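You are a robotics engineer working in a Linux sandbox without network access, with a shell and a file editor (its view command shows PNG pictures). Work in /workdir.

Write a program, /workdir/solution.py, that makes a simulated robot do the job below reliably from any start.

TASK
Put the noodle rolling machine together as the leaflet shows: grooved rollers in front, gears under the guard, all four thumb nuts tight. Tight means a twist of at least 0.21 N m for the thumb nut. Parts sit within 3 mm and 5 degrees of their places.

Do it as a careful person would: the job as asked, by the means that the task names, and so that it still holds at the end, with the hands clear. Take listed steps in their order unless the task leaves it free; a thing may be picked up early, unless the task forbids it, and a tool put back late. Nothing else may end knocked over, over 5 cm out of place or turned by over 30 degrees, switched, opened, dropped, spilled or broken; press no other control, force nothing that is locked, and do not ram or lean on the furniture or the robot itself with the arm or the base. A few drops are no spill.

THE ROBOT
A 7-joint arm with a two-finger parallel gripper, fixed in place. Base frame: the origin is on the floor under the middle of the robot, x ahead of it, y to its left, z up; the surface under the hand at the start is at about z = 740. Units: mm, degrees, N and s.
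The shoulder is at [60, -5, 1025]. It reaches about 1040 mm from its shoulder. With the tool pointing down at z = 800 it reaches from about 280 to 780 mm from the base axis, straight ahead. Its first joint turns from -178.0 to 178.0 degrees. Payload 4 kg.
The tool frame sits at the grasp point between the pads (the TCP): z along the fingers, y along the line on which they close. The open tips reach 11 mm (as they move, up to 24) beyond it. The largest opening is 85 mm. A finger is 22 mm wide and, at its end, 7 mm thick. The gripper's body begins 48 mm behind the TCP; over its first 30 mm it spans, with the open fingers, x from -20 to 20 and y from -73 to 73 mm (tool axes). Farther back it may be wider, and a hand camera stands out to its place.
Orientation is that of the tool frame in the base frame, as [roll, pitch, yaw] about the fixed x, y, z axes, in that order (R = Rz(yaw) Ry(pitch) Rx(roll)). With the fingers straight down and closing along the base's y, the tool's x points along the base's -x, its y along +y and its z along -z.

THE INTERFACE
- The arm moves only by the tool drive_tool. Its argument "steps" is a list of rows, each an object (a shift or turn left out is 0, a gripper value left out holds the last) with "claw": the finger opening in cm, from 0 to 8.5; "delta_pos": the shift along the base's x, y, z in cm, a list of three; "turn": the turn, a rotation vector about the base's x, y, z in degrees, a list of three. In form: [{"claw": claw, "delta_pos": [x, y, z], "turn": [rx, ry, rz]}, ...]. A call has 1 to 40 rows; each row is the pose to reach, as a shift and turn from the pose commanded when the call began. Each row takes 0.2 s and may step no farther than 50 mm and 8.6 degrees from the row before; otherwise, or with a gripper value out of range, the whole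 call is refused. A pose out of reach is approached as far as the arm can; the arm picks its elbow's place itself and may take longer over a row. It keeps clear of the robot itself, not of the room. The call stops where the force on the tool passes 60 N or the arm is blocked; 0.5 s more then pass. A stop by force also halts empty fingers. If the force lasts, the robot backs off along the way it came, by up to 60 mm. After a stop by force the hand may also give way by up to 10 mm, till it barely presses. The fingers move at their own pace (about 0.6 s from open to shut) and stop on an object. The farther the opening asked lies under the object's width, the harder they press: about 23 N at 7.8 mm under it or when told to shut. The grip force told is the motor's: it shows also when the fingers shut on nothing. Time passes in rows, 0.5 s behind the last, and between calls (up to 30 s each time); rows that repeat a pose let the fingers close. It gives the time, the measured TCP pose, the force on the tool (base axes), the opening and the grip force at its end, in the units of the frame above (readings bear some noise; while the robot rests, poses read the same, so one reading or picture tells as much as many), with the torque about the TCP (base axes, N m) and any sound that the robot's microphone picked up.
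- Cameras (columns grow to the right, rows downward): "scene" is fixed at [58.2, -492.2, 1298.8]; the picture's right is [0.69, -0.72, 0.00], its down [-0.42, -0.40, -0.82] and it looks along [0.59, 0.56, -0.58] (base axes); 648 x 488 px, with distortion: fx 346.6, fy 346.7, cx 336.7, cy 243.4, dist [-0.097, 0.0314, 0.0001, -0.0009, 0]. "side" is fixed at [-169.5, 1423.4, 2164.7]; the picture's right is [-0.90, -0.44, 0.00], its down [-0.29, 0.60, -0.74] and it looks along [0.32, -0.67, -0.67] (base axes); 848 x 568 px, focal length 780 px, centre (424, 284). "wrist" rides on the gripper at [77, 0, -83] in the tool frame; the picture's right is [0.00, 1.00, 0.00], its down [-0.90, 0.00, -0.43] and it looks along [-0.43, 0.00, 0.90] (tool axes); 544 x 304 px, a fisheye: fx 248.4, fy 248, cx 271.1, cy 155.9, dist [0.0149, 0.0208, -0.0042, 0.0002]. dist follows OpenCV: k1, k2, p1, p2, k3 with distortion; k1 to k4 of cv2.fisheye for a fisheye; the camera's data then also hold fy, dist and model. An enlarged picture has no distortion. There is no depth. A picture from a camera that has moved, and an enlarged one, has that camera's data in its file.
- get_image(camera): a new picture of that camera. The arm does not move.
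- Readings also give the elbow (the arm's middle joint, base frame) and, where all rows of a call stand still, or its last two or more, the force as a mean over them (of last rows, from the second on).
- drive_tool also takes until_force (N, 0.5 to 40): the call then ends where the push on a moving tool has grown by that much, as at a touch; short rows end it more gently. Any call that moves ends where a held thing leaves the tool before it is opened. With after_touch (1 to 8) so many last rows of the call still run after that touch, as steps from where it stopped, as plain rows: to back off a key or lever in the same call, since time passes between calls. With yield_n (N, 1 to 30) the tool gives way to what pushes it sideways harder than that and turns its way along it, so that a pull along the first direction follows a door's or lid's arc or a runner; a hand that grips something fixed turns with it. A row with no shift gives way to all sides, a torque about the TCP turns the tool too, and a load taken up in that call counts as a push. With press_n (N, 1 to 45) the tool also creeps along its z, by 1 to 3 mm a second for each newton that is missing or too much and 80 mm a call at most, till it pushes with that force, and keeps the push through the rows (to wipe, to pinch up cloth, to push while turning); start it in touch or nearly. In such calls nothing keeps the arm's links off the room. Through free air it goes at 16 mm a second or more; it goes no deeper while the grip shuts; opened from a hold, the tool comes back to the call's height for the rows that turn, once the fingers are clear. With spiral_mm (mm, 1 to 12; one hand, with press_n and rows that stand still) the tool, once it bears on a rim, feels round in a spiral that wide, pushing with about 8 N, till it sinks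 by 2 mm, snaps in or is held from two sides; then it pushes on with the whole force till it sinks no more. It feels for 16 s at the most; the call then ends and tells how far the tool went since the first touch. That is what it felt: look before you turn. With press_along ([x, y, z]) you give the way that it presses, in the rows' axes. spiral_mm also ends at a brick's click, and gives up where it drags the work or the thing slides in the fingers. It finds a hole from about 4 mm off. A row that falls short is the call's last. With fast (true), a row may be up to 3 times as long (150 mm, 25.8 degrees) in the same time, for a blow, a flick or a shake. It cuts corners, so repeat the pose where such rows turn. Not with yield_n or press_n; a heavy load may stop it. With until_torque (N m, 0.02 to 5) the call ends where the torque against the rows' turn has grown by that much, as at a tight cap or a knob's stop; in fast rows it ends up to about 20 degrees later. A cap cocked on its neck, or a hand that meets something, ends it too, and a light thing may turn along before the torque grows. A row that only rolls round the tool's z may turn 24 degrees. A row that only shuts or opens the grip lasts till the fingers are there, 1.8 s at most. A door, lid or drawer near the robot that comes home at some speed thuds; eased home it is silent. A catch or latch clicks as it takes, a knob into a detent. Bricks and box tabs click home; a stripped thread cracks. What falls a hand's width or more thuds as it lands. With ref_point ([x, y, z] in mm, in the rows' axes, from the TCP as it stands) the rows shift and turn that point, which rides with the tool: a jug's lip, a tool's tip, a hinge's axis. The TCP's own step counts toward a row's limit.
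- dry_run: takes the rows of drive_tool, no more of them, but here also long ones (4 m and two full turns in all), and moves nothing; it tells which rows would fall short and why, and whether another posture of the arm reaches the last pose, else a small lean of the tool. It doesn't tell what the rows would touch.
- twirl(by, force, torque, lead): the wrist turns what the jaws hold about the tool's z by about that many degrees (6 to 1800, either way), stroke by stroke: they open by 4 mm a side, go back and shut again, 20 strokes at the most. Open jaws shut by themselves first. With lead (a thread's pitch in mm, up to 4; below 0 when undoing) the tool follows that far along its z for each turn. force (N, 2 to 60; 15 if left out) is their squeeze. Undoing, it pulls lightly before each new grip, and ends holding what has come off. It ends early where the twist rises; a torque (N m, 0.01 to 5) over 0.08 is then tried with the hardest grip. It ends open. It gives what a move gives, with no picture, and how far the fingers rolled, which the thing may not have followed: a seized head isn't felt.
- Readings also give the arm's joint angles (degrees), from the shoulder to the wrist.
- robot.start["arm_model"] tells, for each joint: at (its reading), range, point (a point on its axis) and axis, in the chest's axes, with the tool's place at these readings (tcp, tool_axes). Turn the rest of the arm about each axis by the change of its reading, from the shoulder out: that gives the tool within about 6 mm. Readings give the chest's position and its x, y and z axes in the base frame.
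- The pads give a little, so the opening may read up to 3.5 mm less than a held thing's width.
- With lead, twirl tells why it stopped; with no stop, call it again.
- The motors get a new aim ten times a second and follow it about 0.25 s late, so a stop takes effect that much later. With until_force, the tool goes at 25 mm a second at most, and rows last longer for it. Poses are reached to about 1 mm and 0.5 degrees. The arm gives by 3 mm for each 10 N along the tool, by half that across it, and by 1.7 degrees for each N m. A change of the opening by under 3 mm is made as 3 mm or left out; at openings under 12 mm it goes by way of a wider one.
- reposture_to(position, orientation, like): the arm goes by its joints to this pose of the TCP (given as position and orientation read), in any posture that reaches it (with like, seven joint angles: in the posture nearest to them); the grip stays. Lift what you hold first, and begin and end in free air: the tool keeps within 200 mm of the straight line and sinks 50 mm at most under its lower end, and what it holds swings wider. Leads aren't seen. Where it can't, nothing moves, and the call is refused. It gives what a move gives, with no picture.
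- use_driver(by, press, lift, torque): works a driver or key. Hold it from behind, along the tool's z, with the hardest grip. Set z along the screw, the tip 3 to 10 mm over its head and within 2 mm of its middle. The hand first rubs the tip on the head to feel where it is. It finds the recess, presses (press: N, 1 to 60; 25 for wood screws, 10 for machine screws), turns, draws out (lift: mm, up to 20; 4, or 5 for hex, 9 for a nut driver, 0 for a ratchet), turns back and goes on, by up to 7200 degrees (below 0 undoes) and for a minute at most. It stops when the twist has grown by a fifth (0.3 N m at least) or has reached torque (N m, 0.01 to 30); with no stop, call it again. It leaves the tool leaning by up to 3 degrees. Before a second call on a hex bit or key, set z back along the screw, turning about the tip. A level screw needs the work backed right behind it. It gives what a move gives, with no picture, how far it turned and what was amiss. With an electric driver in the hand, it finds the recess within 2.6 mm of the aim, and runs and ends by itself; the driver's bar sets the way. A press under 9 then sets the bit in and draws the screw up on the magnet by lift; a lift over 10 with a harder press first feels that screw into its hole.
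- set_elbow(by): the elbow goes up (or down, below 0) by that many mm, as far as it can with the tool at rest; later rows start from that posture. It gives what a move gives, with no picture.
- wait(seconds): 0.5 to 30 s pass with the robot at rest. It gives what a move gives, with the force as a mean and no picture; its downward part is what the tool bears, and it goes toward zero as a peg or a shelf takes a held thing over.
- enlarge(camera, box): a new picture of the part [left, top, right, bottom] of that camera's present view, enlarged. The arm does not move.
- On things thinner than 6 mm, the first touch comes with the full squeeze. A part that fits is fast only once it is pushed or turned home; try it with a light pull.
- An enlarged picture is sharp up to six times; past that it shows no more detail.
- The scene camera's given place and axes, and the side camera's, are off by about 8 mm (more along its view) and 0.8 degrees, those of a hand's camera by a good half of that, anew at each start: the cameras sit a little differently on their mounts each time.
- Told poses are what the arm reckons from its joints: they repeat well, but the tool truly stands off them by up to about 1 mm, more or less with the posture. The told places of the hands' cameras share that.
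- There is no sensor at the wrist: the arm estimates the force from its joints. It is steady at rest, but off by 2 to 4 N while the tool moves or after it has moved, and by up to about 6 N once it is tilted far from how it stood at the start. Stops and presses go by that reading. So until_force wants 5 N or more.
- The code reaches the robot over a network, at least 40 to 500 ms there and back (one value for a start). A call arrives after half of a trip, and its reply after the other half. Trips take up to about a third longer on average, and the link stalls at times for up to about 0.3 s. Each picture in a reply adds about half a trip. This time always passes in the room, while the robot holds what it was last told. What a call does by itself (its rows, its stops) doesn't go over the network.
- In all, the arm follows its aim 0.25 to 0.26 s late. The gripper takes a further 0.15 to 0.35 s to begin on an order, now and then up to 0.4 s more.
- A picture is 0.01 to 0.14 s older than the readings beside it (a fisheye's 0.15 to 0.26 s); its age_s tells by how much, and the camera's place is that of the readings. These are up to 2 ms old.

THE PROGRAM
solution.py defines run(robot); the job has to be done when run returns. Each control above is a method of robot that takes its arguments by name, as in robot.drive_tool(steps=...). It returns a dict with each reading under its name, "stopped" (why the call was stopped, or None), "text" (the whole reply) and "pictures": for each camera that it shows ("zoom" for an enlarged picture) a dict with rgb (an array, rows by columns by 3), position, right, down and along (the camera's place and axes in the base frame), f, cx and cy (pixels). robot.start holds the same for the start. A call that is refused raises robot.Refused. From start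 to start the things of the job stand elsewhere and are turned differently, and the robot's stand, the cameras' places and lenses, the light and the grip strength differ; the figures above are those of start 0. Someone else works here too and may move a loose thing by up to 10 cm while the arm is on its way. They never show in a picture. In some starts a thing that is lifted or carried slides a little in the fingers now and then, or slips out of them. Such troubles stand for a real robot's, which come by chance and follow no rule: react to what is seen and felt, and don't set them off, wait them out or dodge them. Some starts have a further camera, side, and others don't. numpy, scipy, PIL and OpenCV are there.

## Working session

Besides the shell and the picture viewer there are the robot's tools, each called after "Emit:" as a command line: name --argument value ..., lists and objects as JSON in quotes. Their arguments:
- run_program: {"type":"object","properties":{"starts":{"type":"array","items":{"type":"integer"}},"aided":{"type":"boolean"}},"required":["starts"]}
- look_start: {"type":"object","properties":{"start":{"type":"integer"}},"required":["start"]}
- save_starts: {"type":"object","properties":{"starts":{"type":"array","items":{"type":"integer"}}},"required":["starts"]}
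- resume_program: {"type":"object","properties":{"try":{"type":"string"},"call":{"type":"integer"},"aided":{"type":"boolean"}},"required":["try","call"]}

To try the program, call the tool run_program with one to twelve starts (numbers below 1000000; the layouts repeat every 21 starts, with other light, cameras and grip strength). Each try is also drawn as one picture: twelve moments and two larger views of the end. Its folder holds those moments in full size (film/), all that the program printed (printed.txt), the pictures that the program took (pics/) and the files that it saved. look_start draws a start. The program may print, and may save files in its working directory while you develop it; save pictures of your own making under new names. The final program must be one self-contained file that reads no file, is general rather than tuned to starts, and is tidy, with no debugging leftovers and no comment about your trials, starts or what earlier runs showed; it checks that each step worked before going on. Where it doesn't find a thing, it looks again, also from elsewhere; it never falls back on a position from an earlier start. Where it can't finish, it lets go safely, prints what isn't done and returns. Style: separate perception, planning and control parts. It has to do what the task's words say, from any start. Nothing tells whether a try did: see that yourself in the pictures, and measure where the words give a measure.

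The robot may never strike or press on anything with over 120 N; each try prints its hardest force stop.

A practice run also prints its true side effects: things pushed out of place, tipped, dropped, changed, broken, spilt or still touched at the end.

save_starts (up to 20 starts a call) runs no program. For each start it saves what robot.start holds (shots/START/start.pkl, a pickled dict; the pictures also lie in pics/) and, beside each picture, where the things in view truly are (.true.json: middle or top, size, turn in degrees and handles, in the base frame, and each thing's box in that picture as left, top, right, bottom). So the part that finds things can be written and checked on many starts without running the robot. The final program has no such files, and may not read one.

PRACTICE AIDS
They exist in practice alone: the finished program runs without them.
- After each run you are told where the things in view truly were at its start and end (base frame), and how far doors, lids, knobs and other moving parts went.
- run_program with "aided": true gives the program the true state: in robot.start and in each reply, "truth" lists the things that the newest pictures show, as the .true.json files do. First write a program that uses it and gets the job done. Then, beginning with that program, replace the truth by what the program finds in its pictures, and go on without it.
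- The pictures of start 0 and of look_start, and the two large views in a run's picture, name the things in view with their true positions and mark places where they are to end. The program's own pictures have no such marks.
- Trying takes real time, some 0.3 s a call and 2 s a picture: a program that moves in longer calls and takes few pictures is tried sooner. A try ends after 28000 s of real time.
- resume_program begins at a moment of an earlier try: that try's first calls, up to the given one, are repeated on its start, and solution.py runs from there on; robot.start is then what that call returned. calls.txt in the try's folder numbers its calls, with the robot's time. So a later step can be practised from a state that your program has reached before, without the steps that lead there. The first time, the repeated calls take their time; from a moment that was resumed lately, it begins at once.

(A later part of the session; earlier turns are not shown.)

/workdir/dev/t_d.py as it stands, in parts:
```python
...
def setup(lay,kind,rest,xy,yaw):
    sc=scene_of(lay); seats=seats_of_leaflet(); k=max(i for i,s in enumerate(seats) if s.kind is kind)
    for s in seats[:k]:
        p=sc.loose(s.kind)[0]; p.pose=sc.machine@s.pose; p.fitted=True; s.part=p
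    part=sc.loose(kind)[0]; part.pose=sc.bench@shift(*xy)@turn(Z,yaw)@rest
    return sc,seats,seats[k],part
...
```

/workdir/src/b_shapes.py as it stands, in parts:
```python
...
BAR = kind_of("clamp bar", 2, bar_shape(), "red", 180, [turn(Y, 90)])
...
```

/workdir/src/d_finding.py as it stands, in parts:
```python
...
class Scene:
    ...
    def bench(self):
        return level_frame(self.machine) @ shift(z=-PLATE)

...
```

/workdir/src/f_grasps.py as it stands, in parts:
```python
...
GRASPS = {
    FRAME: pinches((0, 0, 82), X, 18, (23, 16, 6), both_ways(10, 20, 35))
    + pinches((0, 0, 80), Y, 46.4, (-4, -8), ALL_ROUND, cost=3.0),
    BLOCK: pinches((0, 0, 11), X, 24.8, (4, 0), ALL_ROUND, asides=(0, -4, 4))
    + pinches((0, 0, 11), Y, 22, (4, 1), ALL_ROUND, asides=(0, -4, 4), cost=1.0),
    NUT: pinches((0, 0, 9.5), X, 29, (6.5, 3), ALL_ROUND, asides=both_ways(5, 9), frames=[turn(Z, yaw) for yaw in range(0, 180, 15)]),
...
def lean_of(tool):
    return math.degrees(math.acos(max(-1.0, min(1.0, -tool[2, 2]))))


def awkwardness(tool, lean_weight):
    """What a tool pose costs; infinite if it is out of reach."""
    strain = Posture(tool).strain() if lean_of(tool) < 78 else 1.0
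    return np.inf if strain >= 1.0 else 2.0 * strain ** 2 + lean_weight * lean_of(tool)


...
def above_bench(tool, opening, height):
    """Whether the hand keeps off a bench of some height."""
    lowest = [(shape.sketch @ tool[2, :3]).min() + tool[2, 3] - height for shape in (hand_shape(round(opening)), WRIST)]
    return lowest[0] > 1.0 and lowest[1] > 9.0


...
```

```bash
cd /workdir; sed -n 1,420p src/f_grasps.py
```

```text
# ======================================================================================
# Planning: grasps, seats and moves
# ======================================================================================

@dataclass(eq=False)
class Grasp:
    """The tool's pose in a part's frame, and the part's width between the pads.

    With a skew, the hand comes turned so far about the vertical, and the shutting fingers swing the part after it.
    """
    tool: np.ndarray
    width: float
    cost: float
    skew: float = 0.0

    def on(self, pose):
        """The tool's pose for taking a part that lies at a pose."""
        tool = pose @ self.tool
        if self.skew:
            pivot = shift(*apply(tool, (tip_reach(self.width) - 8) * Z))
            tool = pivot @ turn(Z, self.skew) @ inverse(pivot) @ tool
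        return tool


def first_of(items, count):
    return list(itertools.islice(items, count))


def both_ways(*angles):
    return (0,) + tuple(sign * angle for angle in angles for sign in SIGNS)


ALL_ROUND = tuple(range(-165, 181, 15))
GOOD_ENOUGH = 6.0  # the cost up to which a part goes straight into its seat


def pinches(point, closing, width, depths, tilts=(0,), approach=-Z, asides=(0,), cost=0.0, frames=(np.eye(4),)):
    """Grasps about a point, tilted about the closing line.

    The finger tips reach beyond the point by one of the depths and stand off it by one of the asides; the first is best.
    """
    grasps = []
    for (rank, depth), aside, tilt, sign in itertools.product(enumerate(depths), asides, tilts, SIGNS):
        y, z = sign * closing, turn(closing, tilt)[:3, :3] @ approach
        tool = frame(point + (depth - tip_reach(width)) * z + aside * np.cross(y, z), np.cross(y, z), y, z)
        grasps += [Grasp(base @ tool, width, cost + 0.25 * rank + abs(aside) / 30) for base in frames]
    return grasps


def wheel_grasps():
    rolls = [turn(X, roll) for roll in ALL_ROUND]
    rim = pinches((0, 0, 36), X, 16, (6, 10), both_ways(20), frames=rolls)
    hub = pinches((9, 0, 0), Y, 24, (0,), both_ways(20, 40, 60), -X, (0, -11, 11), 2.0, rolls[:12])
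    handle = pinches((-22, 0, 26), Y, 13.8, (8, 3), both_ways(30, 60), X, cost=2.0,
                     frames=[shift(z=26) @ roll @ shift(z=-26) for roll in rolls[:12:2]])
    return rim + hub + handle


def feed_table_grasps():
    ends = [np.eye(4), turn(Z, 180)]
    middle = pinches((0, 0, 48), Y, 53, (4.5, 10), ALL_ROUND)
    for grasp in middle:  # seen end on, the table can't be measured in the fingers
        grasp.cost += 2.0 * (apply(grasp.tool, CAMERA_PLACE)[2] < 80)
    return (middle
            + pinches((50, 0, 50), Y, 53, (12,), ALL_ROUND, cost=2.5, frames=ends)
            + pinches((0, 0, 15), X, 60, (8, 3), ALL_ROUND, cost=2.0)
            + pinches((58.8, 0, 58), X, 2.6, (6, 3, 0), both_ways(15, 30, 45), cost=5.0, frames=ends))


def bar_grasps():
    grasps = (pinches((0, 0, 6), X, 17.8, (3.8, 1), both_ways(15) + (165, 180, 195), asides=(0, -12, 12))
              + pinches((0, 0, 6), Z, 12, (0,), (0, 180), X, cost=1.0))
    for y, tilt in itertools.product(both_ways(25, 50), both_ways(15, 30, 45)):  # for a bar that leans on something
        depth, cost = (4.5 - 11 * abs(math.sin(math.radians(tilt)))) / math.cos(math.radians(tilt)), 6.0 + abs(y) / 25
        grasps += pinches((0, y, 6), X, 17.8, (depth,), (tilt, tilt + 180), cost=cost)
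        grasps += pinches((0, y, 6), Z, 12, (depth,), (tilt, tilt + 180), X, cost=cost)
    return grasps


def guard_grasps():
    top = pinches((-5.1, 0, 90), X, 18.8, (8, 18), both_ways(10, 20, 35, 50))
    sides = [pinches((-7, s * 54, 60), Y, 4, (5, 1), ALL_ROUND, cost=3.0) for s in SIGNS]
    foot = [pinches((6 + 11 * abs(math.sin(math.radians(tilt))), 0, 2), Z, 3.9, (0,), (tilt,), -X, cost=5.0)
            for tilt in both_ways(15, 30, 45)]
    return sum(sides + foot, top)


ROLLS = [turn(X, roll) for roll in both_ways(12, 24)]
ROLLER_GRASPS = pinches((4, 0, 0), Y, 32, (8,), both_ways(12, 24), asides=(0, -25, 25), frames=ROLLS)
GRASPS = {
    FRAME: pinches((0, 0, 82), X, 18, (23, 16, 6), both_ways(10, 20, 35))
    + pinches((0, 0, 80), Y, 46.4, (-4, -8), ALL_ROUND, cost=3.0),
    BLOCK: pinches((0, 0, 11), X, 24.8, (4, 0), ALL_ROUND, asides=(0, -4, 4))
    + pinches((0, 0, 11), Y, 22, (4, 1), ALL_ROUND, asides=(0, -4, 4), cost=1.0),
    NUT: pinches((0, 0, 9.5), X, 29, (6.5, 3), ALL_ROUND, asides=both_ways(5, 9), frames=[turn(Z, yaw) for yaw in range(0, 180, 15)]),
    BAR: bar_grasps(), GUARD: guard_grasps(), FEED_TABLE: feed_table_grasps(), WHEEL: wheel_grasps(),
    GROOVED: ROLLER_GRASPS, SMOOTH: ROLLER_GRASPS, DRIVE: ROLLER_GRASPS}


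def twins(shape):
    """The turns about its middle that leave a block or a bar looking the same."""
    return [shift(*shape.middle) @ spin @ shift(*-shape.middle) for spin in (np.eye(4), turn(Z, 180), turn(X, 180), turn(Y, 180))]


@functools.lru_cache(maxsize=None)
def set_down_poses(kind, rank):
    """The poses, each with a cost, from which a part that is let go comes to lie in the rests of a rank."""
    shape, rests = kind.shape, kind.rests[rank]
    if kind is WHEEL:
        return [((rest[2, 2] + 1) * (rank == 0), rest) for rest in rests]
    if kind in (BLOCK, BAR):
        rests = [rest @ twin for rest in rests for twin in twins(shape)]
    if kind is NUT and rank == 1:
        rests = [rest @ turn(Z, yaw) for rest in rests for yaw in ALL_ROUND]
    tilts = {BAR: [(Y, 48), (Y, -48)], BLOCK: [(axis, 20) for axis in (X, -X, Y, -Y)],
             NUT: [(heading(yaw), 25) for yaw in ALL_ROUND] * (rank == 0)}.get(kind, [])
    return ([(0.0, resting(shape, rest)) for rest in rests]
            + [(1.0, resting(shape, turn(*tilt) @ rest)) for rest in rests for tilt in tilts])


@dataclass(eq=False)
class Seat:
    """A part's place in the machine's frame, and how the part gets there.

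    The part may sit there with any of the turns. The hand brings it to let_go from that place, after a travel
    along the way from where it enters, and presses so much further. The guide is the seat of the part that it goes on.
    """
    name: str
    kind: Kind
    pose: np.ndarray
    travel: float
    turns: list
    way: np.ndarray = dataclasses.field(default_factory=lambda: -Z)
    let_go: np.ndarray = dataclasses.field(default_factory=lambda: np.eye(4))
    guide: "Seat" = None
    press: float = 2.5
    part: Thing = None
    detours: int = 0

    def nominal(self, machine, pose):
        """The allowed pose that is nearest to a given one, in the machine's frame."""
        return min((self.pose @ spin for spin in self.turns), key=lambda place: gap(machine @ place, pose)[1])


def seats_of_leaflet():
    """The places of the parts, in the leaflet's order."""
    def at(x, y, z):
        return shift(x, y, z) @ turn(Z, -90)

    ends, sides, rows = [np.eye(4), turn(Z, 180)], {"left": STUD_Y, "right": -STUD_Y}, {"front": -1, "rear": 1}
    seats = [Seat(f"{side} frame", FRAME, at(0, y, 0), STUD_TOP, ends) for side, y in sides.items()]
    for name, kind, x, z in (("lower front", GROOVED, -SLOT_X, LOWER_AXLE), ("lower rear", SMOOTH, SLOT_X, LOWER_AXLE),
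                             ("upper front", GROOVED, -SLOT_X, UPPER_AXLE), ("drive", DRIVE, SLOT_X, UPPER_AXLE)):
        seats.append(Seat(f"{name} roller", kind, at(x, 0, z), FRAME_TOP + 6 - z, ROLLS))
    corners = [(f"{row} {side}", sign, y) for (side, y), (row, sign) in itertools.product(sides.items(), rows.items())]
    drive, lip = seats[-1], shift(14, 0, 0)
    seats += [Seat(f"{name} block", BLOCK, at(sign * SLOT_X, y, UPPER_AXLE + 6), 17, twins(BLOCK.shape),
                   let_go=shift(z=6), guide=seats[y < 0], press=0) for name, sign, y in corners]
    seats += [Seat(f"{side} bar", BAR, at(0, y, FRAME_TOP), STUD_TOP - FRAME_TOP, twins(BAR.shape))
              for side, y in sides.items()]
    seats += [Seat(f"{name} nut", NUT, at(sign * STUD_X, y, BAR_TOP), STUD_TOP - BAR_TOP - 8,
                   [turn(Z, yaw) for yaw in range(0, 360, 30)], let_go=shift(z=8)) for name, sign, y in corners]
    return seats + [
        Seat("feed table", FEED_TABLE, at(POST_X, 0, 0), 5, ends, let_go=shift(z=POST_TOP - 5) @ turn(X, -4)),
        Seat("gear guard", GUARD, at(0, -111.5, 0), 82, ends[:1], press=0,
             let_go=shift(-1.2, 0, 2) @ lip @ turn(Y, 6) @ inverse(lip)),
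        Seat("hand wheel", WHEEL, at(SLOT_X, SHAFT_SHOULDER + 13.5, UPPER_AXLE), 24,
             [turn(X, roll) for roll in range(0, 360, 15)], -Y, shift(-6), drive, 0)]


@dataclass
class Move:
    """Taking a part with a grasp, from fingers opened so wide, and leaving it at a pose: in a seat or on the bench."""
    part: Thing
    grasp: Grasp
    opening: float
    goal: np.ndarray
    seat: Seat = None
    attempts: int = 0


def fit_in_seat(seat, machine, views, others):
    """The pose of a part in a seat that best explains the views, and how well it does."""
    shape = seat.kind.shape
    places = [machine @ seat.pose @ spin for spin in (seat.turns if seat.kind is WHEEL else seat.turns[:1])]
    nominal = max(places, key=lambda place: agreement(shape, place, views, others))
    spread = np.array(seat.kind.play) * [0.6, 0.4, 0, 0, 0, 0.3] + [0, 0, 0.1, 0.03, 0.03, 0]
    pose = max((fit(shape, nominal @ shift(along), views, level_frame(nominal), spread, others)
                for along in (both_ways(5) if seat.kind in ROLLERS else [0])), key=lambda place: agreement(shape, place, views, others))
    note('  inspect %.2f' % agreement(shape, pose, views, others), untwist(inverse(nominal) @ pose))  # DEV
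    dump('inspect', views, [(shape, pose)], others)  # DEV
    return pose, agreement(shape, pose, views, others)


def settled(kind, pose, bench):
    """The pose in which a part comes to rest when it is let go just so; its given pose if that isn't on the bench."""
    if kind not in (BLOCK, BAR, NUT):
        return pose
    up = max(np.vstack([np.eye(3), -np.eye(3)]), key=lambda axis: axis @ pose[2, :3])
    if kind is NUT and not up[2]:
        up = unit(pose[2, :3] * [1, 1, 0])
    up = pose[:3, :3] @ up
    tilt = turn(unit(np.cross(up, Z)), angle_between(up, Z)) @ moved(pose, -place_of(pose))
    return moved(resting(kind.shape, tilt), np.r_[apply(pose, kind.shape.middle)[:2], bench[2, 3]])


def run_out(kind, pose):
    """The poses that a part may pass once it is set down: the wheel rolls on until its handle hangs lowest."""
    if kind is not WHEEL or abs(pose[2, 0]) > 0.3:
        return []
    angle = math.atan2(pose[2, 1], -pose[2, 2])
    return [moved(pose @ turn(X, math.degrees(roll)), 42 * roll * np.cross(pose[:3, 0], Z))
            for roll in spanning(-0.15 * angle, 1.15 * angle, 0.6)]


def lean_of(tool):
    return math.degrees(math.acos(max(-1.0, min(1.0, -tool[2, 2]))))


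def awkwardness(tool, lean_weight):
    """What a tool pose costs; infinite if it is out of reach."""
    strain = Posture(tool).strain() if lean_of(tool) < 78 else 1.0
    return np.inf if strain >= 1.0 else 2.0 * strain ** 2 + lean_weight * lean_of(tool)


def way_up(part, tool, opening, obstacles):
    """The direction in which to lift a part: straight up, unless something hangs over it."""
    def room(way):
        steps = [distance * way for distance in (8, 16, 28)]
        return min(hand_room([moved(tool, step) for step in steps], opening, obstacles),
                   *(clearance(part.kind.shape, moved(part.pose, step), obstacles, 0.0) + 1.5 for step in steps))

    slanted = [unit(Z + slope * heading(side)) for slope in (0.6, 1.5) for side in range(0, 360, 45)]
    return Z if room(Z) > 0 else max([Z] + slanted, key=room)


def above_bench(tool, opening, height):
    """Whether the hand keeps off a bench of some height."""
    lowest = [(shape.sketch @ tool[2, :3]).min() + tool[2, 3] - height for shape in (hand_shape(round(opening)), WRIST)]
    return lowest[0] > 1.0 and lowest[1] > 9.0


def hand_room(poses, opening, obstacles):
    """The least room, up to 6 mm, that the fingers keep at these poses; the wrist and the arm need more."""
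    room = open_room(poses, WRIST.wire, obstacles, 14.0) - 8.0
    for pose in poses:
        room = clearance(hand_shape(round(min(opening, 85))), pose, obstacles, room) if room > 0 else room
    return room


class Planner:
    """Chooses moves for one part. Some loose parts may be ignored as obstacles, and some points shunned as places."""

    def __init__(self, scene, part, ignored=(), skews=(0,), shunned=()):
        self.scene, self.part, self.ignored, self.skews, self.shunned = scene, part, ignored, skews, shunned
        self.obstacles = scene.obstacles(part, *ignored)
        self.loose = [other.body for other in scene.loose() if other is not part and other not in ignored]

    def taking(self, pose, grasp):
        """The cost of tightness and the finger opening for taking the part where it lies at a pose."""
        tool, shape, best = grasp.on(pose), self.part.kind.shape, (np.inf, None)
        poses = [tool @ shift(z=-back) for back in (0, 15, 35, 60)]
        if grasp.skew:
            before, after = (clearance(shape, at, self.obstacles, 0.0) for at in (pose, tool @ inverse(grasp.tool)))
            if after < before - 8:
                return best
        if Posture(poses[-1]).strain() < 1.05:
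            for margin in (14, 9, 6, 3.5):
                opening = min(grasp.width + margin + 0.7 * abs(grasp.skew), 85)
                if hand_room(poses[:2], opening, [(shape, pose)]) > 0.8:
                    room = hand_room(poses, opening, self.obstacles)
                    cost = (14 - margin) / 10 + 3 * rise(room, 5, 1) if room > 1.0 else np.inf
                    best = min(best, (cost, opening), key=lambda item: item[0])
                    if room > 5:
                        break
        return best

    def seating(self, goal, grasp, seat):
        """The cost of tightness for leaving the part in its seat."""
        way = self.scene.machine[:3, :3] @ seat.way
        poses = [moved(goal, -back * way) for back in np.linspace(0, seat.travel + 15, 5)]
        tools = [pose @ grasp.tool for pose in poses]
        if Posture(tools[-1]).strain() > 1.0 or min(clearance(self.part.kind.shape, pose, self.loose, 3) for pose in poses) < 3:
            return np.inf
        if hand_room(tools, grasp.width + 8, self.loose) < 3:
            return np.inf
        room = hand_room(tools, grasp.width + 2, self.obstacles) + 2 * (self.part.kind is FEED_TABLE)
        return rise(room, 4, 0) if room > 0 else np.inf

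    def grasps(self, pose):
        """The grasps that the arm reaches on the part at a pose, with their costs, cheapest first."""
        grasps = [dataclasses.replace(grasp, skew=skew, cost=grasp.cost + abs(skew) / 8)
                  for grasp in GRASPS[self.part.kind] for skew in self.skews
                  if lean_of(pose @ grasp.tool) < 78 and (skew == 0 or abs((pose @ grasp.tool)[2, 1]) < 0.2)]
        rated = [(grasp.cost + awkwardness(grasp.on(pose), 0.05), grasp) for grasp in grasps
                 if above_bench(pose @ grasp.tool, grasp.width, self.scene.bench[2, 3])]
        return sorted((item for item in rated if item[0] < np.inf), key=lambda item: item[0])

    def to_seat(self, pose, seat):
        """The best move of the part from a pose straight into its seat, and its cost."""
        goals = [self.scene.machine @ seat.pose @ seat.let_go @ spin for spin in seat.turns]
        best = (np.inf, None)
        for cost, grasp in self.grasps(pose):
            if cost >= best[0]:
                break
            ends = [(awkwardness(goal @ grasp.tool, 0.06), goal) for goal in goals]
            ends = sorted((end for end in ends if cost + end[0] < best[0]), key=lambda end: end[0])[:3]
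            tightness, opening = self.taking(pose, grasp) if ends else (np.inf, None)
            for more, goal in ends:
                total = cost + tightness + more
                total += self.seating(goal, grasp, seat) if total < best[0] else np.inf
                if total < best[0]:
                    best = (total, Move(self.part, grasp, opening, goal, seat))
        return best

    def free_places(self):
        """Points on the bench with room for the part, within easy reach, the nearest to it first."""
        scene, shape = self.scene, self.part.kind.shape
        edge = shape.radius * np.array([0.7, -0.7]) + [25, -25]
        spots = grid(scene.bench, *(scene.limits + edge), 30)
        machine_room = (block_of_room((-110, 130), (-160, 190), (-20, 200)), scene.machine)
        room = np.min([other.distance(apply(inverse(there), spots[:, None] + np.outer([5, 20, 70], Z)).reshape(-1, 3))
                       .reshape(-1, 3).min(1) for other, there in self.obstacles + [machine_room]], axis=0)
        reach = np.linalg.norm((spots - SHOULDER)[:, :2], axis=1)
        cost = (np.abs(reach - 520) + 0.15 * np.linalg.norm(spots - self.part.middle, axis=1)
                + 4 * np.maximum(shape.radius + 45 - room, 0)
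                + sum(4 * np.maximum(shape.radius + 200 - np.linalg.norm(spots - point, axis=1), 0) for point in self.shunned))
        places = []
        for spot in spots[np.argsort(cost)][np.sort(cost) < 600]:
            if all(np.linalg.norm(spot - place) > 70 for place in places):
                places.append(spot)
        return places[:18]

    def layings(self, grasp, rank):
        """The poses, each with a cost, in which a grasp can lay the part into the rests of a rank."""
        tools = ((cost, rest, rest @ grasp.tool) for cost, rest in set_down_poses(self.part.kind, rank))
        return [(cost + 0.03 * lean_of(tool), rest) for cost, rest, tool in tools
                if lean_of(tool) < 78 and above_bench(tool, grasp.width + 6, 0.0)]

    def turnings(self, pose, rank):
        """The ways, cheapest first, to take the part and lay it in the rests of a rank: (cost, grasp, opening, rest)."""
        ways = [(cost + more, grasp, rest) for cost, grasp in self.grasps(pose) for more, rest in self.layings(grasp, rank)]
        taking = functools.cache(lambda grasp: self.taking(pose, grasp))
        for cost, grasp, rest in sorted(ways, key=lambda way: way[0]):
            tightness, opening = taking(grasp)
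            if opening is not None:
                yield cost + tightness, grasp, opening, rest

    def has_room(self, move):
        """Whether the part and the hand have room where a move ends, and the part wherever it may roll from there."""
        kind = self.part.kind
        return (clearance(kind.shape, move.goal, self.obstacles, 20) >= 20
                and hand_room([move.goal @ move.grasp.tool], move.grasp.width + 10, self.obstacles) > 5
                and all(self.scene.inland(place_of(pose)) > 60 and clearance(kind.shape, pose, self.obstacles, 8) >= 8
                        for pose in run_out(kind, move.goal)))

    def set_downs(self, turnings):
        """Some moves of the part to free places, by the first few of the turnings that give any."""
        places, turnings, found = self.free_places(), iter(turnings), []
        for few in (first_of(turnings, 8) for _ in range(8)):
            for place in places:
                moves = [(cost, Move(self.part, grasp, opening, moved(turn(Z, yaw) @ rest, place)))
                         for cost, grasp, opening, rest in few for yaw in range(0, 360, 30)]
                moves, here = [(cost + awkwardness(move.goal @ move.grasp.tool, 0.0), move) for cost, move in moves], []
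                for cost, move in sorted(moves, key=lambda item: item[0])[:40] * (len(found) < 30):
                    if cost < np.inf and len(here) < 6 and all(gap(move.goal, old.goal)[1] > 25 for old in here) and self.has_room(move):
                        here.append(move)
                found += here
            if found:
                break
        return found

    def to_bench(self, seat):
        """A move of the part to a free place, where it lies as well as can be.

        Best is a pose from which it goes into its seat, next one from which it can be turned further.
        """
        later = Planner(self.scene, self.part, self.ignored)
        for rank in range(len(self.part.kind.rests) if self.part.perched else self.part.kind.rank(self.part.pose) + 1):
            best = (np.inf, None)
            for move in self.set_downs(self.turnings(self.part.pose, rank)):
                cost = later.to_seat(move.goal, seat)[0]
                if cost < GOOD_ENOUGH:
                    return move
                if rank:
                    cost = min([cost] + [10 + way[0] for better in range(rank) for way in first_of(later.turnings(move.goal, better), 8)])
                best = min(best, (min(cost, 100), move), key=lambda item: item[0])
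            if best[1]:
                return best[1]
        return None

    def lay_down(self, grasp):
        """A move of the part, which is held with a grasp, back to where it lay or else to a free place."""
        part, back = self.part, Move(self.part, grasp, grasp.width, self.part.pose)
        tool = part.pose @ grasp.tool
        if (not part.perched and awkwardness(tool, 0.0) < np.inf and above_bench(tool, grasp.width, self.scene.bench[2, 3] - 1)
                and hand_room([tool], grasp.width + 4, self.obstacles) > 0):
            return back
        turnings = ([(cost, grasp, grasp.width, rest) for cost, rest in self.layings(grasp, rank)] for rank in range(len(part.kind.rests)))
        return next(itertools.chain.from_iterable(map(self.set_downs, turnings)), back)


def plan_rescue(scene, seats):
    """A move, to a free place, of a part that the growing machine would shut in; None if there is no such part."""
    for part in scene.loose():
        own = [k for k, seat in enumerate(seats) if seat.kind is part.kind and seat.part is None]
        if own and np.linalg.norm(part.middle - place_of(scene.machine)) < 260:
            later = Planner(scene, part, scene.loose())
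            later.obstacles += [(seat.kind.shape, scene.machine @ seat.pose) for seat in seats[:own[-1]] if seat.part is None]
            if not any(later.taking(part.pose, grasp)[0] < 2.5 for _, grasp in later.grasps(part.pose)):
                move = Planner(scene, part).to_bench(seats[own[0]])
                if move:
                    return move
    return None


def hindrances(scene, part, seat, most):
    """The loose parts without which a part would go into its seat at less than some cost; none if that doesn't help."""
```

```bash
cd /workdir; sed -n 420,460p src/f_grasps.py; cat dev/t_d.py dev/t_all.py dev/t_15.py
```

```text
    """The loose parts without which a part would go into its seat at less than some cost; none if that doesn't help."""
    def helps(ignored):
        return Planner(scene, part, ignored).to_seat(part.pose, seat)[0] < most

    ends = np.array([part.middle, place_of(scene.machine @ seat.pose)])
    near = sorted((other for other in scene.loose() if other is not part),
                  key=lambda other: np.linalg.norm(other.middle - ends, axis=1).min())[:5]
    if not helps(near):
        return []
    for other in near[::-1]:
        if helps([rest for rest in near if rest is not other]):
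            near.remove(other)
    return near


def plan_move(scene, seat, seats):
    """The next move toward filling a seat: of a part into it, or of a part or what hinders it to a free place."""
    parts = scene.loose(seat.kind)
    cost, move = min((Planner(scene, part).to_seat(part.pose, seat) for part in parts), key=lambda item: item[0])
    if cost < GOOD_ENOUGH + max(seat.detours - 3, 0):
        return move
    seat.detours += 1
    hindered = [(part, hindrances(scene, part, seat, min(cost - 1, GOOD_ENOUGH))) for part in parts]
    for part, others in sorted(hindered, key=lambda item: len(item[1])):
        for other in others:
            its_seat = next(later for later in seats if later.kind is other.kind and later.part is None)
            clearing = Planner(scene, other, shunned=[part.middle]).to_bench(its_seat)
            if clearing:
                return clearing
    planners = (Planner(scene, part, skews=skews) for skews in ((0,), both_ways(15, 30, 42)) for part in parts)
    return next(filter(None, (planner.to_bench(seat) for planner in planners)), move)
from t_all import *
def setup(lay,kind,rest,xy,yaw):
    sc=scene_of(lay); seats=seats_of_leaflet(); k=max(i for i,s in enumerate(seats) if s.kind is kind)
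    for s in seats[:k]:
        p=sc.loose(s.kind)[0]; p.pose=sc.machine@s.pose; p.fitted=True; s.part=p
    part=sc.loose(kind)[0]; part.pose=sc.bench@shift(*xy)@turn(Z,yaw)@rest
    return sc,seats,seats[k],part
if __name__=='__main__':
    sc,seats,seat,part=setup(12,BAR,BAR.rests[1][0],(-172,-90),30)
    P=Planner(sc,part)
    print([(round(c,1),g.width,round(lean_of(part.pose@g.tool)),len(P.layings(g,0))) for c,g in P.grasps(part.pose)][:10])
    g=P.grasps(part.pose)[0][1]
    for c,rest in set_down_poses(BAR,0):
        tool=rest@g.tool
        if lean_of(tool)<78: print(c,lean_of(tool),[(shape.sketch @ tool[2, :3]).min() + tool[2, 3] for shape in (hand_shape(round(g.width+6)), WRIST)])
    sc,seats,seat,part=setup(12,FRAME,FRAME.rests[1][0],(-155,-74),30)
    for k in range(2):
        m=plan_move(sc,seat,seats); say(sc,m); part.pose=m.goal
    P=Planner(sc,part); T=first_of(P.turnings(part.pose,0),64); print([(round(c,1),g.width,round(lean_of(part.pose@g.tool)),round(lean_of(r@g.tool))) for c,g,o,r in T])
    print([(round(c,1),g.width,round(lean_of(part.pose@g.tool)),len(P.layings(g,0)),P.taking(part.pose,g)[1]) for c,g in P.grasps(part.pose) if P.layings(g,0)])
    cv2.imwrite('/workdir/pics/a.png',top(sc,s=0.6))
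from t_15 import *
def chain(sc,seats,seat,part):
    out=''
    for k in range(6):
        t0=time.time(); m=plan_move(sc,seat,seats)
        if m is None: return out+' NONE!!'
        out+=f' [{"" if m.part is part else m.part.kind.name+" "}w{m.grasp.width:.0f} sk{m.grasp.skew:.0f} {lean_of(m.grasp.on(m.part.pose)):.0f}/{lean_of(m.goal@m.grasp.tool):.0f} {time.time()-t0:.0f}s]'
        if m.seat: return out
        m.part.pose=settled(m.part.kind,m.goal,sc.bench); m.part.perched=False
    return out+' LOOP!!'
if __name__=='__main__':
  rng=np.random.default_rng(int(sys.argv[2]))
  for kind in PARTS:
    if kind.name.split()[-1] not in sys.argv[3:] and sys.argv[3:]: continue
    for rank,rests in enumerate(kind.rests):
      for rest in rests[::1+len(rests)//4]:
        if rank==0 and kind is not WHEEL: continue
        sc=scene_of(int(sys.argv[1])); seats=seats_of_leaflet(); k=max(i for i,s in enumerate(seats) if s.kind is kind)
        for s in seats[:k]:
            p=sc.loose(s.kind)[0]; p.pose=sc.machine@s.pose; p.fitted=True; s.part=p
        part=sc.loose(kind)[0]
        for _ in range(200):
            xy=rng.uniform((-190,-330),(120,300)); part.pose=sc.bench@shift(*xy)@turn(Z,rng.uniform(0,360))@rest
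            if clearance(*part.body,sc.obstacles(part),8)>=8 and sc.inland(part.middle)>kind.shape.radius*0.5: break
        print(kind.name,rank,xy.round(),chain(sc,seats,seats[k],part),flush=True)
from scenes import *
def say(sc,mv): print('None' if mv is None else (mv.part.kind.name, apply(inverse(sc.bench),mv.part.middle), 'seat' if mv.seat else apply(inverse(sc.bench),place_of(mv.goal)), mv.grasp.width, round(lean_of(mv.part.pose@mv.grasp.tool)), round(lean_of(mv.goal@mv.grasp.tool)), mv.goal[2,:3], mv.grasp.skew))
if __name__=='__main__':
    sc,seats,d=from_state('/workdir/runs/032_start15/s/42.pkl')
    t=time.time(); say(sc,plan_move(sc,seats[0],seats)); print(time.time()-t)
    sc,seats,d=from_state('/workdir/runs/032_start8/s/301.pkl')
    seat=[s for s in seats if s.part is None][0]
    sc.loose(BAR)[0].perched=True
    t=time.time(); say(sc,plan_rescue(sc,seats)); say(sc,plan_move(sc,seat,seats)); print(time.time()-t)
    print(inverse(sc.machine)@sc.loose(BAR)[0].pose)
    f='/workdir/runs/032_start8/d/050_245_hold.pkl'
    v,B,O=load_dump(f); tool=v.screens[0][1]; shape,pose=B[0]
    orig=tool@inverse(twist(np.array([21.22,-0.03,4.15,0.23,7.76,0.88])))@inverse(tool)@pose
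    t=time.time(); p,m=fit_in_hand(BAR,orig,v,tool); print(m,untwist(inverse(tool)@p@inverse(orig)@tool),time.time()-t)
    sc,seats,d=from_state('/workdir/runs/032_start8/s/236.pkl')
    part=min(sc.loose(BAR),key=lambda p:abs(p.middle[0]-398))
    say(sc,Planner(sc,part).lay_down(Grasp(inverse(p)@tool,17.8,0)))
```

```bash
cd /workdir; cat src/b_shapes.py
```

```text
# ======================================================================================
# The shapes of the things, and their places in the machine
# ======================================================================================
# The machine's frame lies on the base plate between the studs: x to the back, y to the left.

BENCH_HEIGHT = 740.0
PLATE = 14.0
STUD_X, STUD_Y, STUD_TOP = 66.0, 79.0, 122.5
POST_X, POST_TOP = 78.0, 27.5
SLOT_X, FRAME_TOP, BAR_TOP = 30.0, 94.0, 106.0
LOWER_AXLE, UPPER_AXLE = 33.0, 65.0
SHAFT_SHOULDER, SHAFT_END = 97.0, 127.0
NUT_TOP, KNURL_RIDGES, THREAD_PITCH = 14.7, 14, 1.25
SIGNS = (-1, 1)


def base_shape():
    solids = [Box((-87.3, 97.4), (-131.6, 107.8), (-PLATE, 0), 1.5),
              Box((POST_X - 6.7, POST_X + 6.7), (-6.7, 6.7), (0, POST_TOP), 1.0, "steel"),
              Box((-60.5, 60.5), (-130, -126.5), (0, 6), drawn=False)]
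    for s in SIGNS:
        solids.append(Box((s * 57.2, s * 60.5), (-126.5, -96.7), (0, 6), drawn=False))
        solids += [Rod(2, (s * STUD_X, t * STUD_Y, 0), (0, STUD_TOP), 3.9, 1.0, "steel") for t in SIGNS]
    for screw, ear in ((120, (107.8, 130)), (-144.1, (-154, -131.6))):
        solids += [Box((-71.9, -48.1), ear, (-PLATE, -9.5), 0.5),
                   Rod(2, (-60, screw, 0), (-9.5, -7), 4.3, 0.5, "steel")]
    return Shape(solids, colour="red")


def frame_shape():
    wall = (-9, 9)
    solids = [Box((-15, 15), (-78, 78), (0, 7)), Box(wall, (-78, 78), (7, 27))]
    solids += [Box(wall, tooth, (27, FRAME_TOP)) for tooth in ((-78, -36.8), (-23.2, 23.2), (36.8, 78))]
    return Shape(solids, [bore(2, (0, s * STUD_X, FRAME_TOP), 1, 4.7) for s in SIGNS], colour="pale")


def bar_shape():
    return Shape([Box((-8.9, 8.9), (-78, 78), (0, 12))],
                 [bore(2, (0, s * STUD_X, 12), 1, 4.9) for s in SIGNS], 2.0, "red")


def block_shape():
    flanges = [Box((s * 9.7, s * 12.4), (-11, 11), (0, 22), 0.9) for s in SIGNS]
    return Shape(flanges + [Box((-9.7, 9.7), (-5.8, 5.8), (0, 21.9), 0.3)], (), 1.2, "brass")


def nut_shape():
    return Shape([Rod(2, (0, 0, 0), (4.8, NUT_TOP), 14.8, 0.9), Rod(2, (0, 0, 0), (0, 4.8), 9, 0.5)],
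                 [bore(2, (0, 0, NUT_TOP), 1, 5.0, 0.8), bore(2, (0, 0, 0), -1, 5.0, 0.8)], 1.5, "dark")


def roller_shape(colour, driven=False):
    spans = [((-63, 63), 16, colour), ((-SHAFT_SHOULDER, -63), 6, "steel"), ((63, 95.8), 6, "steel"),
             ((95.8, 105), 16.7, "dark")] + driven * [((-SHAFT_END, -SHAFT_SHOULDER), 4.9, "steel")]
    return Shape([Rod(0, (0, 0, 0), span, radius, 0.5, paint) for span, radius, paint in spans], (), 2.5)


def guard_shape():
    solids = [Box((0.4, 4.3), (-56, 56), (0, 92), 0.8), Box((4.3, 14), (-56, 56), (0, 3.9), 0.8),
              Box((-14.5, 0.4), (-56, 56), (88, 92), 0.8)]
    return Shape(solids + [Box((-14.5, 0.4), (s * 52, s * 56), (0, 88), 0.8) for s in SIGNS], colour="green")


def feed_table_shape():
    solids = [Box((-60.2, 60.2), (-26.1, 26.1), (45.2, 50), 0.8), Box((-30.2, 30.2), (-15.3, 15.3), (0, 45.2), 0.8, "dark")]
    return Shape(solids + [Box((s * 57.5, s * 60.1), (-26.4, 26.4), (50, 62), 0.5) for s in SIGNS], (), 2.5, "grey")


def wheel_shape():
    solids = [Rod(0, (0, 0, 0), (-8, 8), 41.9, 0.7), Rod(0, (0, 0, 0), (-13, 13), 11.9, 0.7),
              Rod(0, (0, 0, 25.8), (-36.5, -8), 6.8, 2.0, "dark")]
    marks = [bore(0, (s * x, 0, 0), s, radius, step) for s in SIGNS for x, radius, step in ((13, 5.3, 1.5), (8, 34.1, 3.0))]
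    return Shape(solids, marks, 2.0, "red")


def rack_shape():
    solids = [Box((s * 74, s * 84), (-124, 124), (0, 18)) for s in SIGNS]
    solids += [Box((-74, 74), (s * 114, s * 122), (0, 8)) for s in SIGNS]
    for s, t, y in itertools.product(SIGNS, SIGNS, (-93, -31, 31, 93)):
        solids.append(Box((s * 74, s * 84), (y + t * 7.5, y + t * 12.5), (18, 30), drawn=False))
    return Shape(solids, step=4.0, colour="pale")


def wheel_stand_shape():
    walls = [Box((s * 9.5, s * 13.5), (-28, 28), (4, 20)) for s in SIGNS]
    return Shape([Box((-27, 27), (-35, 35), (0, 4))] + walls, step=2.0, colour="pale")


def leaflet_shape():
    """The board, upright in its own frame, and the room that its prop takes behind it."""
    return Shape([Box((0, 3), (-210, 210), (0, 297), colour="pale"),
                  Box((3, 170), (-134, 134), (20, 295), colour="steel", drawn=False)], step=8.0)


def tip_reach(opening):
    """How far the finger tips stand beyond the TCP at an opening."""
    return np.sqrt(57.5 ** 2 - (opening / 2 - 5.7) ** 2) - 33.2


@functools.lru_cache(maxsize=None)
def hand_shape(opening):
    """The gripper's fingers and palm in the tool frame."""
    pad, tip = opening / 2, tip_reach(opening)
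    solids = [Box((-20, 20), (-42, 42), (-85, -56), drawn=False),
              Rod(2, (0, 0, 0), (-140, -78), 38.5, drawn=False)]
    knuckle = np.array([58 + 0.05 * opening, -63 - 0.28 * opening])
    for s in SIGNS:
        steps = [(11, 0, 7.3, 37.5, 0), (8, 7, 14, 38, 5), (8, 7, 18, 40, 18), (10, 5, 24, 45, 30),
                 (15, 1, 31, 57, 39)]
        solids += [Box((-wide, wide), (s * (pad + inner), s * (pad + outer)), (tip - far, tip - near), drawn=False)
                   for wide, inner, outer, far, near in steps]
        for part in (0.35, 0.7, 1.0):
            y, z = (1 - part) * np.array([pad + 25, tip - 51]) + part * knuckle
            inner = (1 - part) * pad + part * 8
            solids.append(Box((-20, 20), (s * inner, s * (y + 6)), (z - 12, z + 5), drawn=False))
    return Shape(solids, step=4.0)


def wrist_shape():
    """What rides behind the gripper: the wrist, the camera and the other attachments."""
    boxes = [((62, 104), (-16, 16), (-118, -76)), ((30, 80), (-10, 10), (-135, -100)),
             ((30, 82), (-47, 47), (-190, -140)), ((-60, -35), (-16, 16), (-138, -90))]
    return Shape([Rod(2, (0, 0, 0), (-355, -140), 48, drawn=False)] + [Box(*box, drawn=False) for box in boxes], step=7.0)


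@functools.lru_cache(maxsize=None)
def block_of_room(x, y, z):
    return Shape([Box(x, y, z, drawn=False)], step=200.0)


BASE, WRIST, CAMERA_PLACE = base_shape(), wrist_shape(), (77, 0, -83)
BENCH = block_of_room((-1500, 1500), (-1500, 1500), (-100, 0))
ROBOT_STAND = (block_of_room((-200, 130), (-75, 75), (0, 1110)), np.eye(4))
WALL = block_of_room((0, 500), (-1500, 1500), (-100, 1500))


def resting(shape, tilt=np.eye(4), lift=0.0):
    """The pose of a tilted shape that rests on the bench, its middle over the origin."""
    middle = apply(tilt, shape.middle)
    return shift(-middle[0], -middle[1], lift - apply(tilt, shape.wire)[:, 2].min()) @ tilt


@dataclass(eq=False)
class Kind:
    """A sort of thing: how it looks, how it may lie, and how well that fixes its pose.

    The rests are lists of resting poses, from the usual ones to those that are hardest to set right.
    """
    name: str
    count: int
    shape: Shape
    colour: str
    period: float
    rests: list
    play: tuple = (3, 3, 0.1, 0.05, 0.05, 4)
    telltale: Shape = None

    def leaning(self):
        """The rests, and poses tilted from them as when the thing leans on something, without those that look alike."""
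        tilts = [np.eye(4)] + [turn(axis, angle) for axis in (X, -X, Y, -Y) for angle in (22, 43)]
        poses = []
        for rest, tilt in itertools.product((rest for rests in self.rests for rest in rests[::1 + len(rests) // 4]), tilts):
            pose = resting(self.shape, tilt @ rest)
            turned = [apply(inverse(old) @ turn(Z, yaw) @ pose, self.shape.sketch) for old in poses for yaw in (0, 90, 180, 270)]
            if all(self.shape.distance(points).max() > 2 for points in turned):
                poses.append(pose)
        return poses

    def rank(self, pose):
        """Which of the lists of rests a pose is nearest to."""
        return int(np.argmin([min(angle_between(pose[2, :3], rest[2, :3]) for rest in rests) for rests in self.rests]))


def kind_of(name, count, shape, colour, period, *falls, **more):
    rests = [[resting(shape, tilt) for tilt in tilts] for tilts in ([np.eye(4)], *falls)]
    return Kind(name, count, shape, colour, period, rests, **more)


def roller_kind(name, count, colour, driven=False):
    shape = roller_shape(colour, driven)
    spigot = Shape([Rod(0, (0, 0, 0), (-SHAFT_END, -SHAFT_SHOULDER - 5), 4.9, 0.5)], step=1.0) if driven else None
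    return Kind(name, count, shape, colour, 360, [[resting(shape, lift=7.3)], [resting(shape)]],
                (3, 3, 0.15, 0.01, 0.1, 2), spigot)


def wheel_kind():
    shape = wheel_shape()
    rests = [[resting(shape, turn(X, roll)) for roll in range(0, 360, 30)],
             [resting(shape, turn(Y, 79) @ turn(X, roll)) for roll in range(0, 360, 45)], [resting(shape, turn(Y, -66))]]
    return Kind("hand wheel", 1, shape, "red", 360, rests, (3, 3, 1.2, 12, 2, 6))


FRAME = kind_of("side frame", 2, frame_shape(), "pale", 180, [turn(Y, 93.7), turn(Y, -93.7)])
BAR = kind_of("clamp bar", 2, bar_shape(), "red", 180, [turn(Y, 90)])
BLOCK = kind_of("bearing block", 4, block_shape(), "brass", 180, [turn(X, 90)], [turn(Y, 90)], play=(2, 2, 0.1, 0.05, 0.05, 6))
NUT = kind_of("thumb nut", 4, nut_shape(), "dark", 360, [turn(X, 90)], [turn(X, 180)], play=(2, 2, 0.1, 0.05, 0.05, 6))
GUARD = kind_of("gear guard", 1, guard_shape(), "green", 360, [turn(Y, 96.3), turn(X, 90), turn(X, -90)], [turn(Y, -90)])
FEED_TABLE = kind_of("feed table", 1, feed_table_shape(), "grey", 180, [turn(X, 76.5), turn(X, -76.5)], [turn(X, 180)])
GROOVED, SMOOTH = roller_kind("grooved roller", 2, "brass"), roller_kind("smooth roller", 1, "grey")
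DRIVE, WHEEL = roller_kind("drive roller", 1, "grey", True), wheel_kind()
RACK = kind_of("roller rack", 1, rack_shape(), "pale", 180)
STAND = kind_of("wheel stand", 1, wheel_stand_shape(), "pale", 180)
LEAFLET, ROLLERS = leaflet_shape(), (GROOVED, SMOOTH, DRIVE)
PARTS = [GUARD, WHEEL, BAR, FRAME, GROOVED, DRIVE, SMOOTH, FEED_TABLE, BLOCK, NUT]


@dataclass(eq=False)
class Thing:
    """A thing that was seen, and how well it matched. A perched one doesn't lie flat on the bench."""
    kind: Kind
    pose: np.ndarray
    fitted: bool = False
    perched: bool = False
    merit: float = 1.0

    @property
    def play(self):
        """How far its pose may be off, in a level frame."""
        return np.maximum(self.kind.play, (0, 0, 5, 7, 7, 0) if self.perched else 0)

    @property
    def body(self):
        return self.kind.shape, self.pose

    @property
    def middle(self):
        return apply(self.pose, self.kind.shape.middle)
```

```bash
cd /workdir/dev; export OMP_NUM_THREADS=1; cat > t_e.py <<'E'
from t_d import *
sc,seats,seat,part=setup(12,BAR,BAR.rests[1][0],(-172,-90),30)
print(part.pose.round(2), sc.bench[2,3])
for g in GRASPS[BAR]:
    t=part.pose@g.tool
    if lean_of(t)<78 and g.cost<6: print(g.width,g.cost,round(lean_of(t)),above_bench(t,g.width,sc.bench[2,3]),awkwardness(t,0.05))
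E
timeout 300 python t_e.py
```

```text
[[  0.    -0.5    0.87 323.14]
 [  0.     0.87   0.5   56.99]
 [ -1.     0.     0.   748.61]
 [  0.     0.     0.     1.  ]] 739.7070299274202
12 1.0 0 True inf
12 1.0 0 True inf
```

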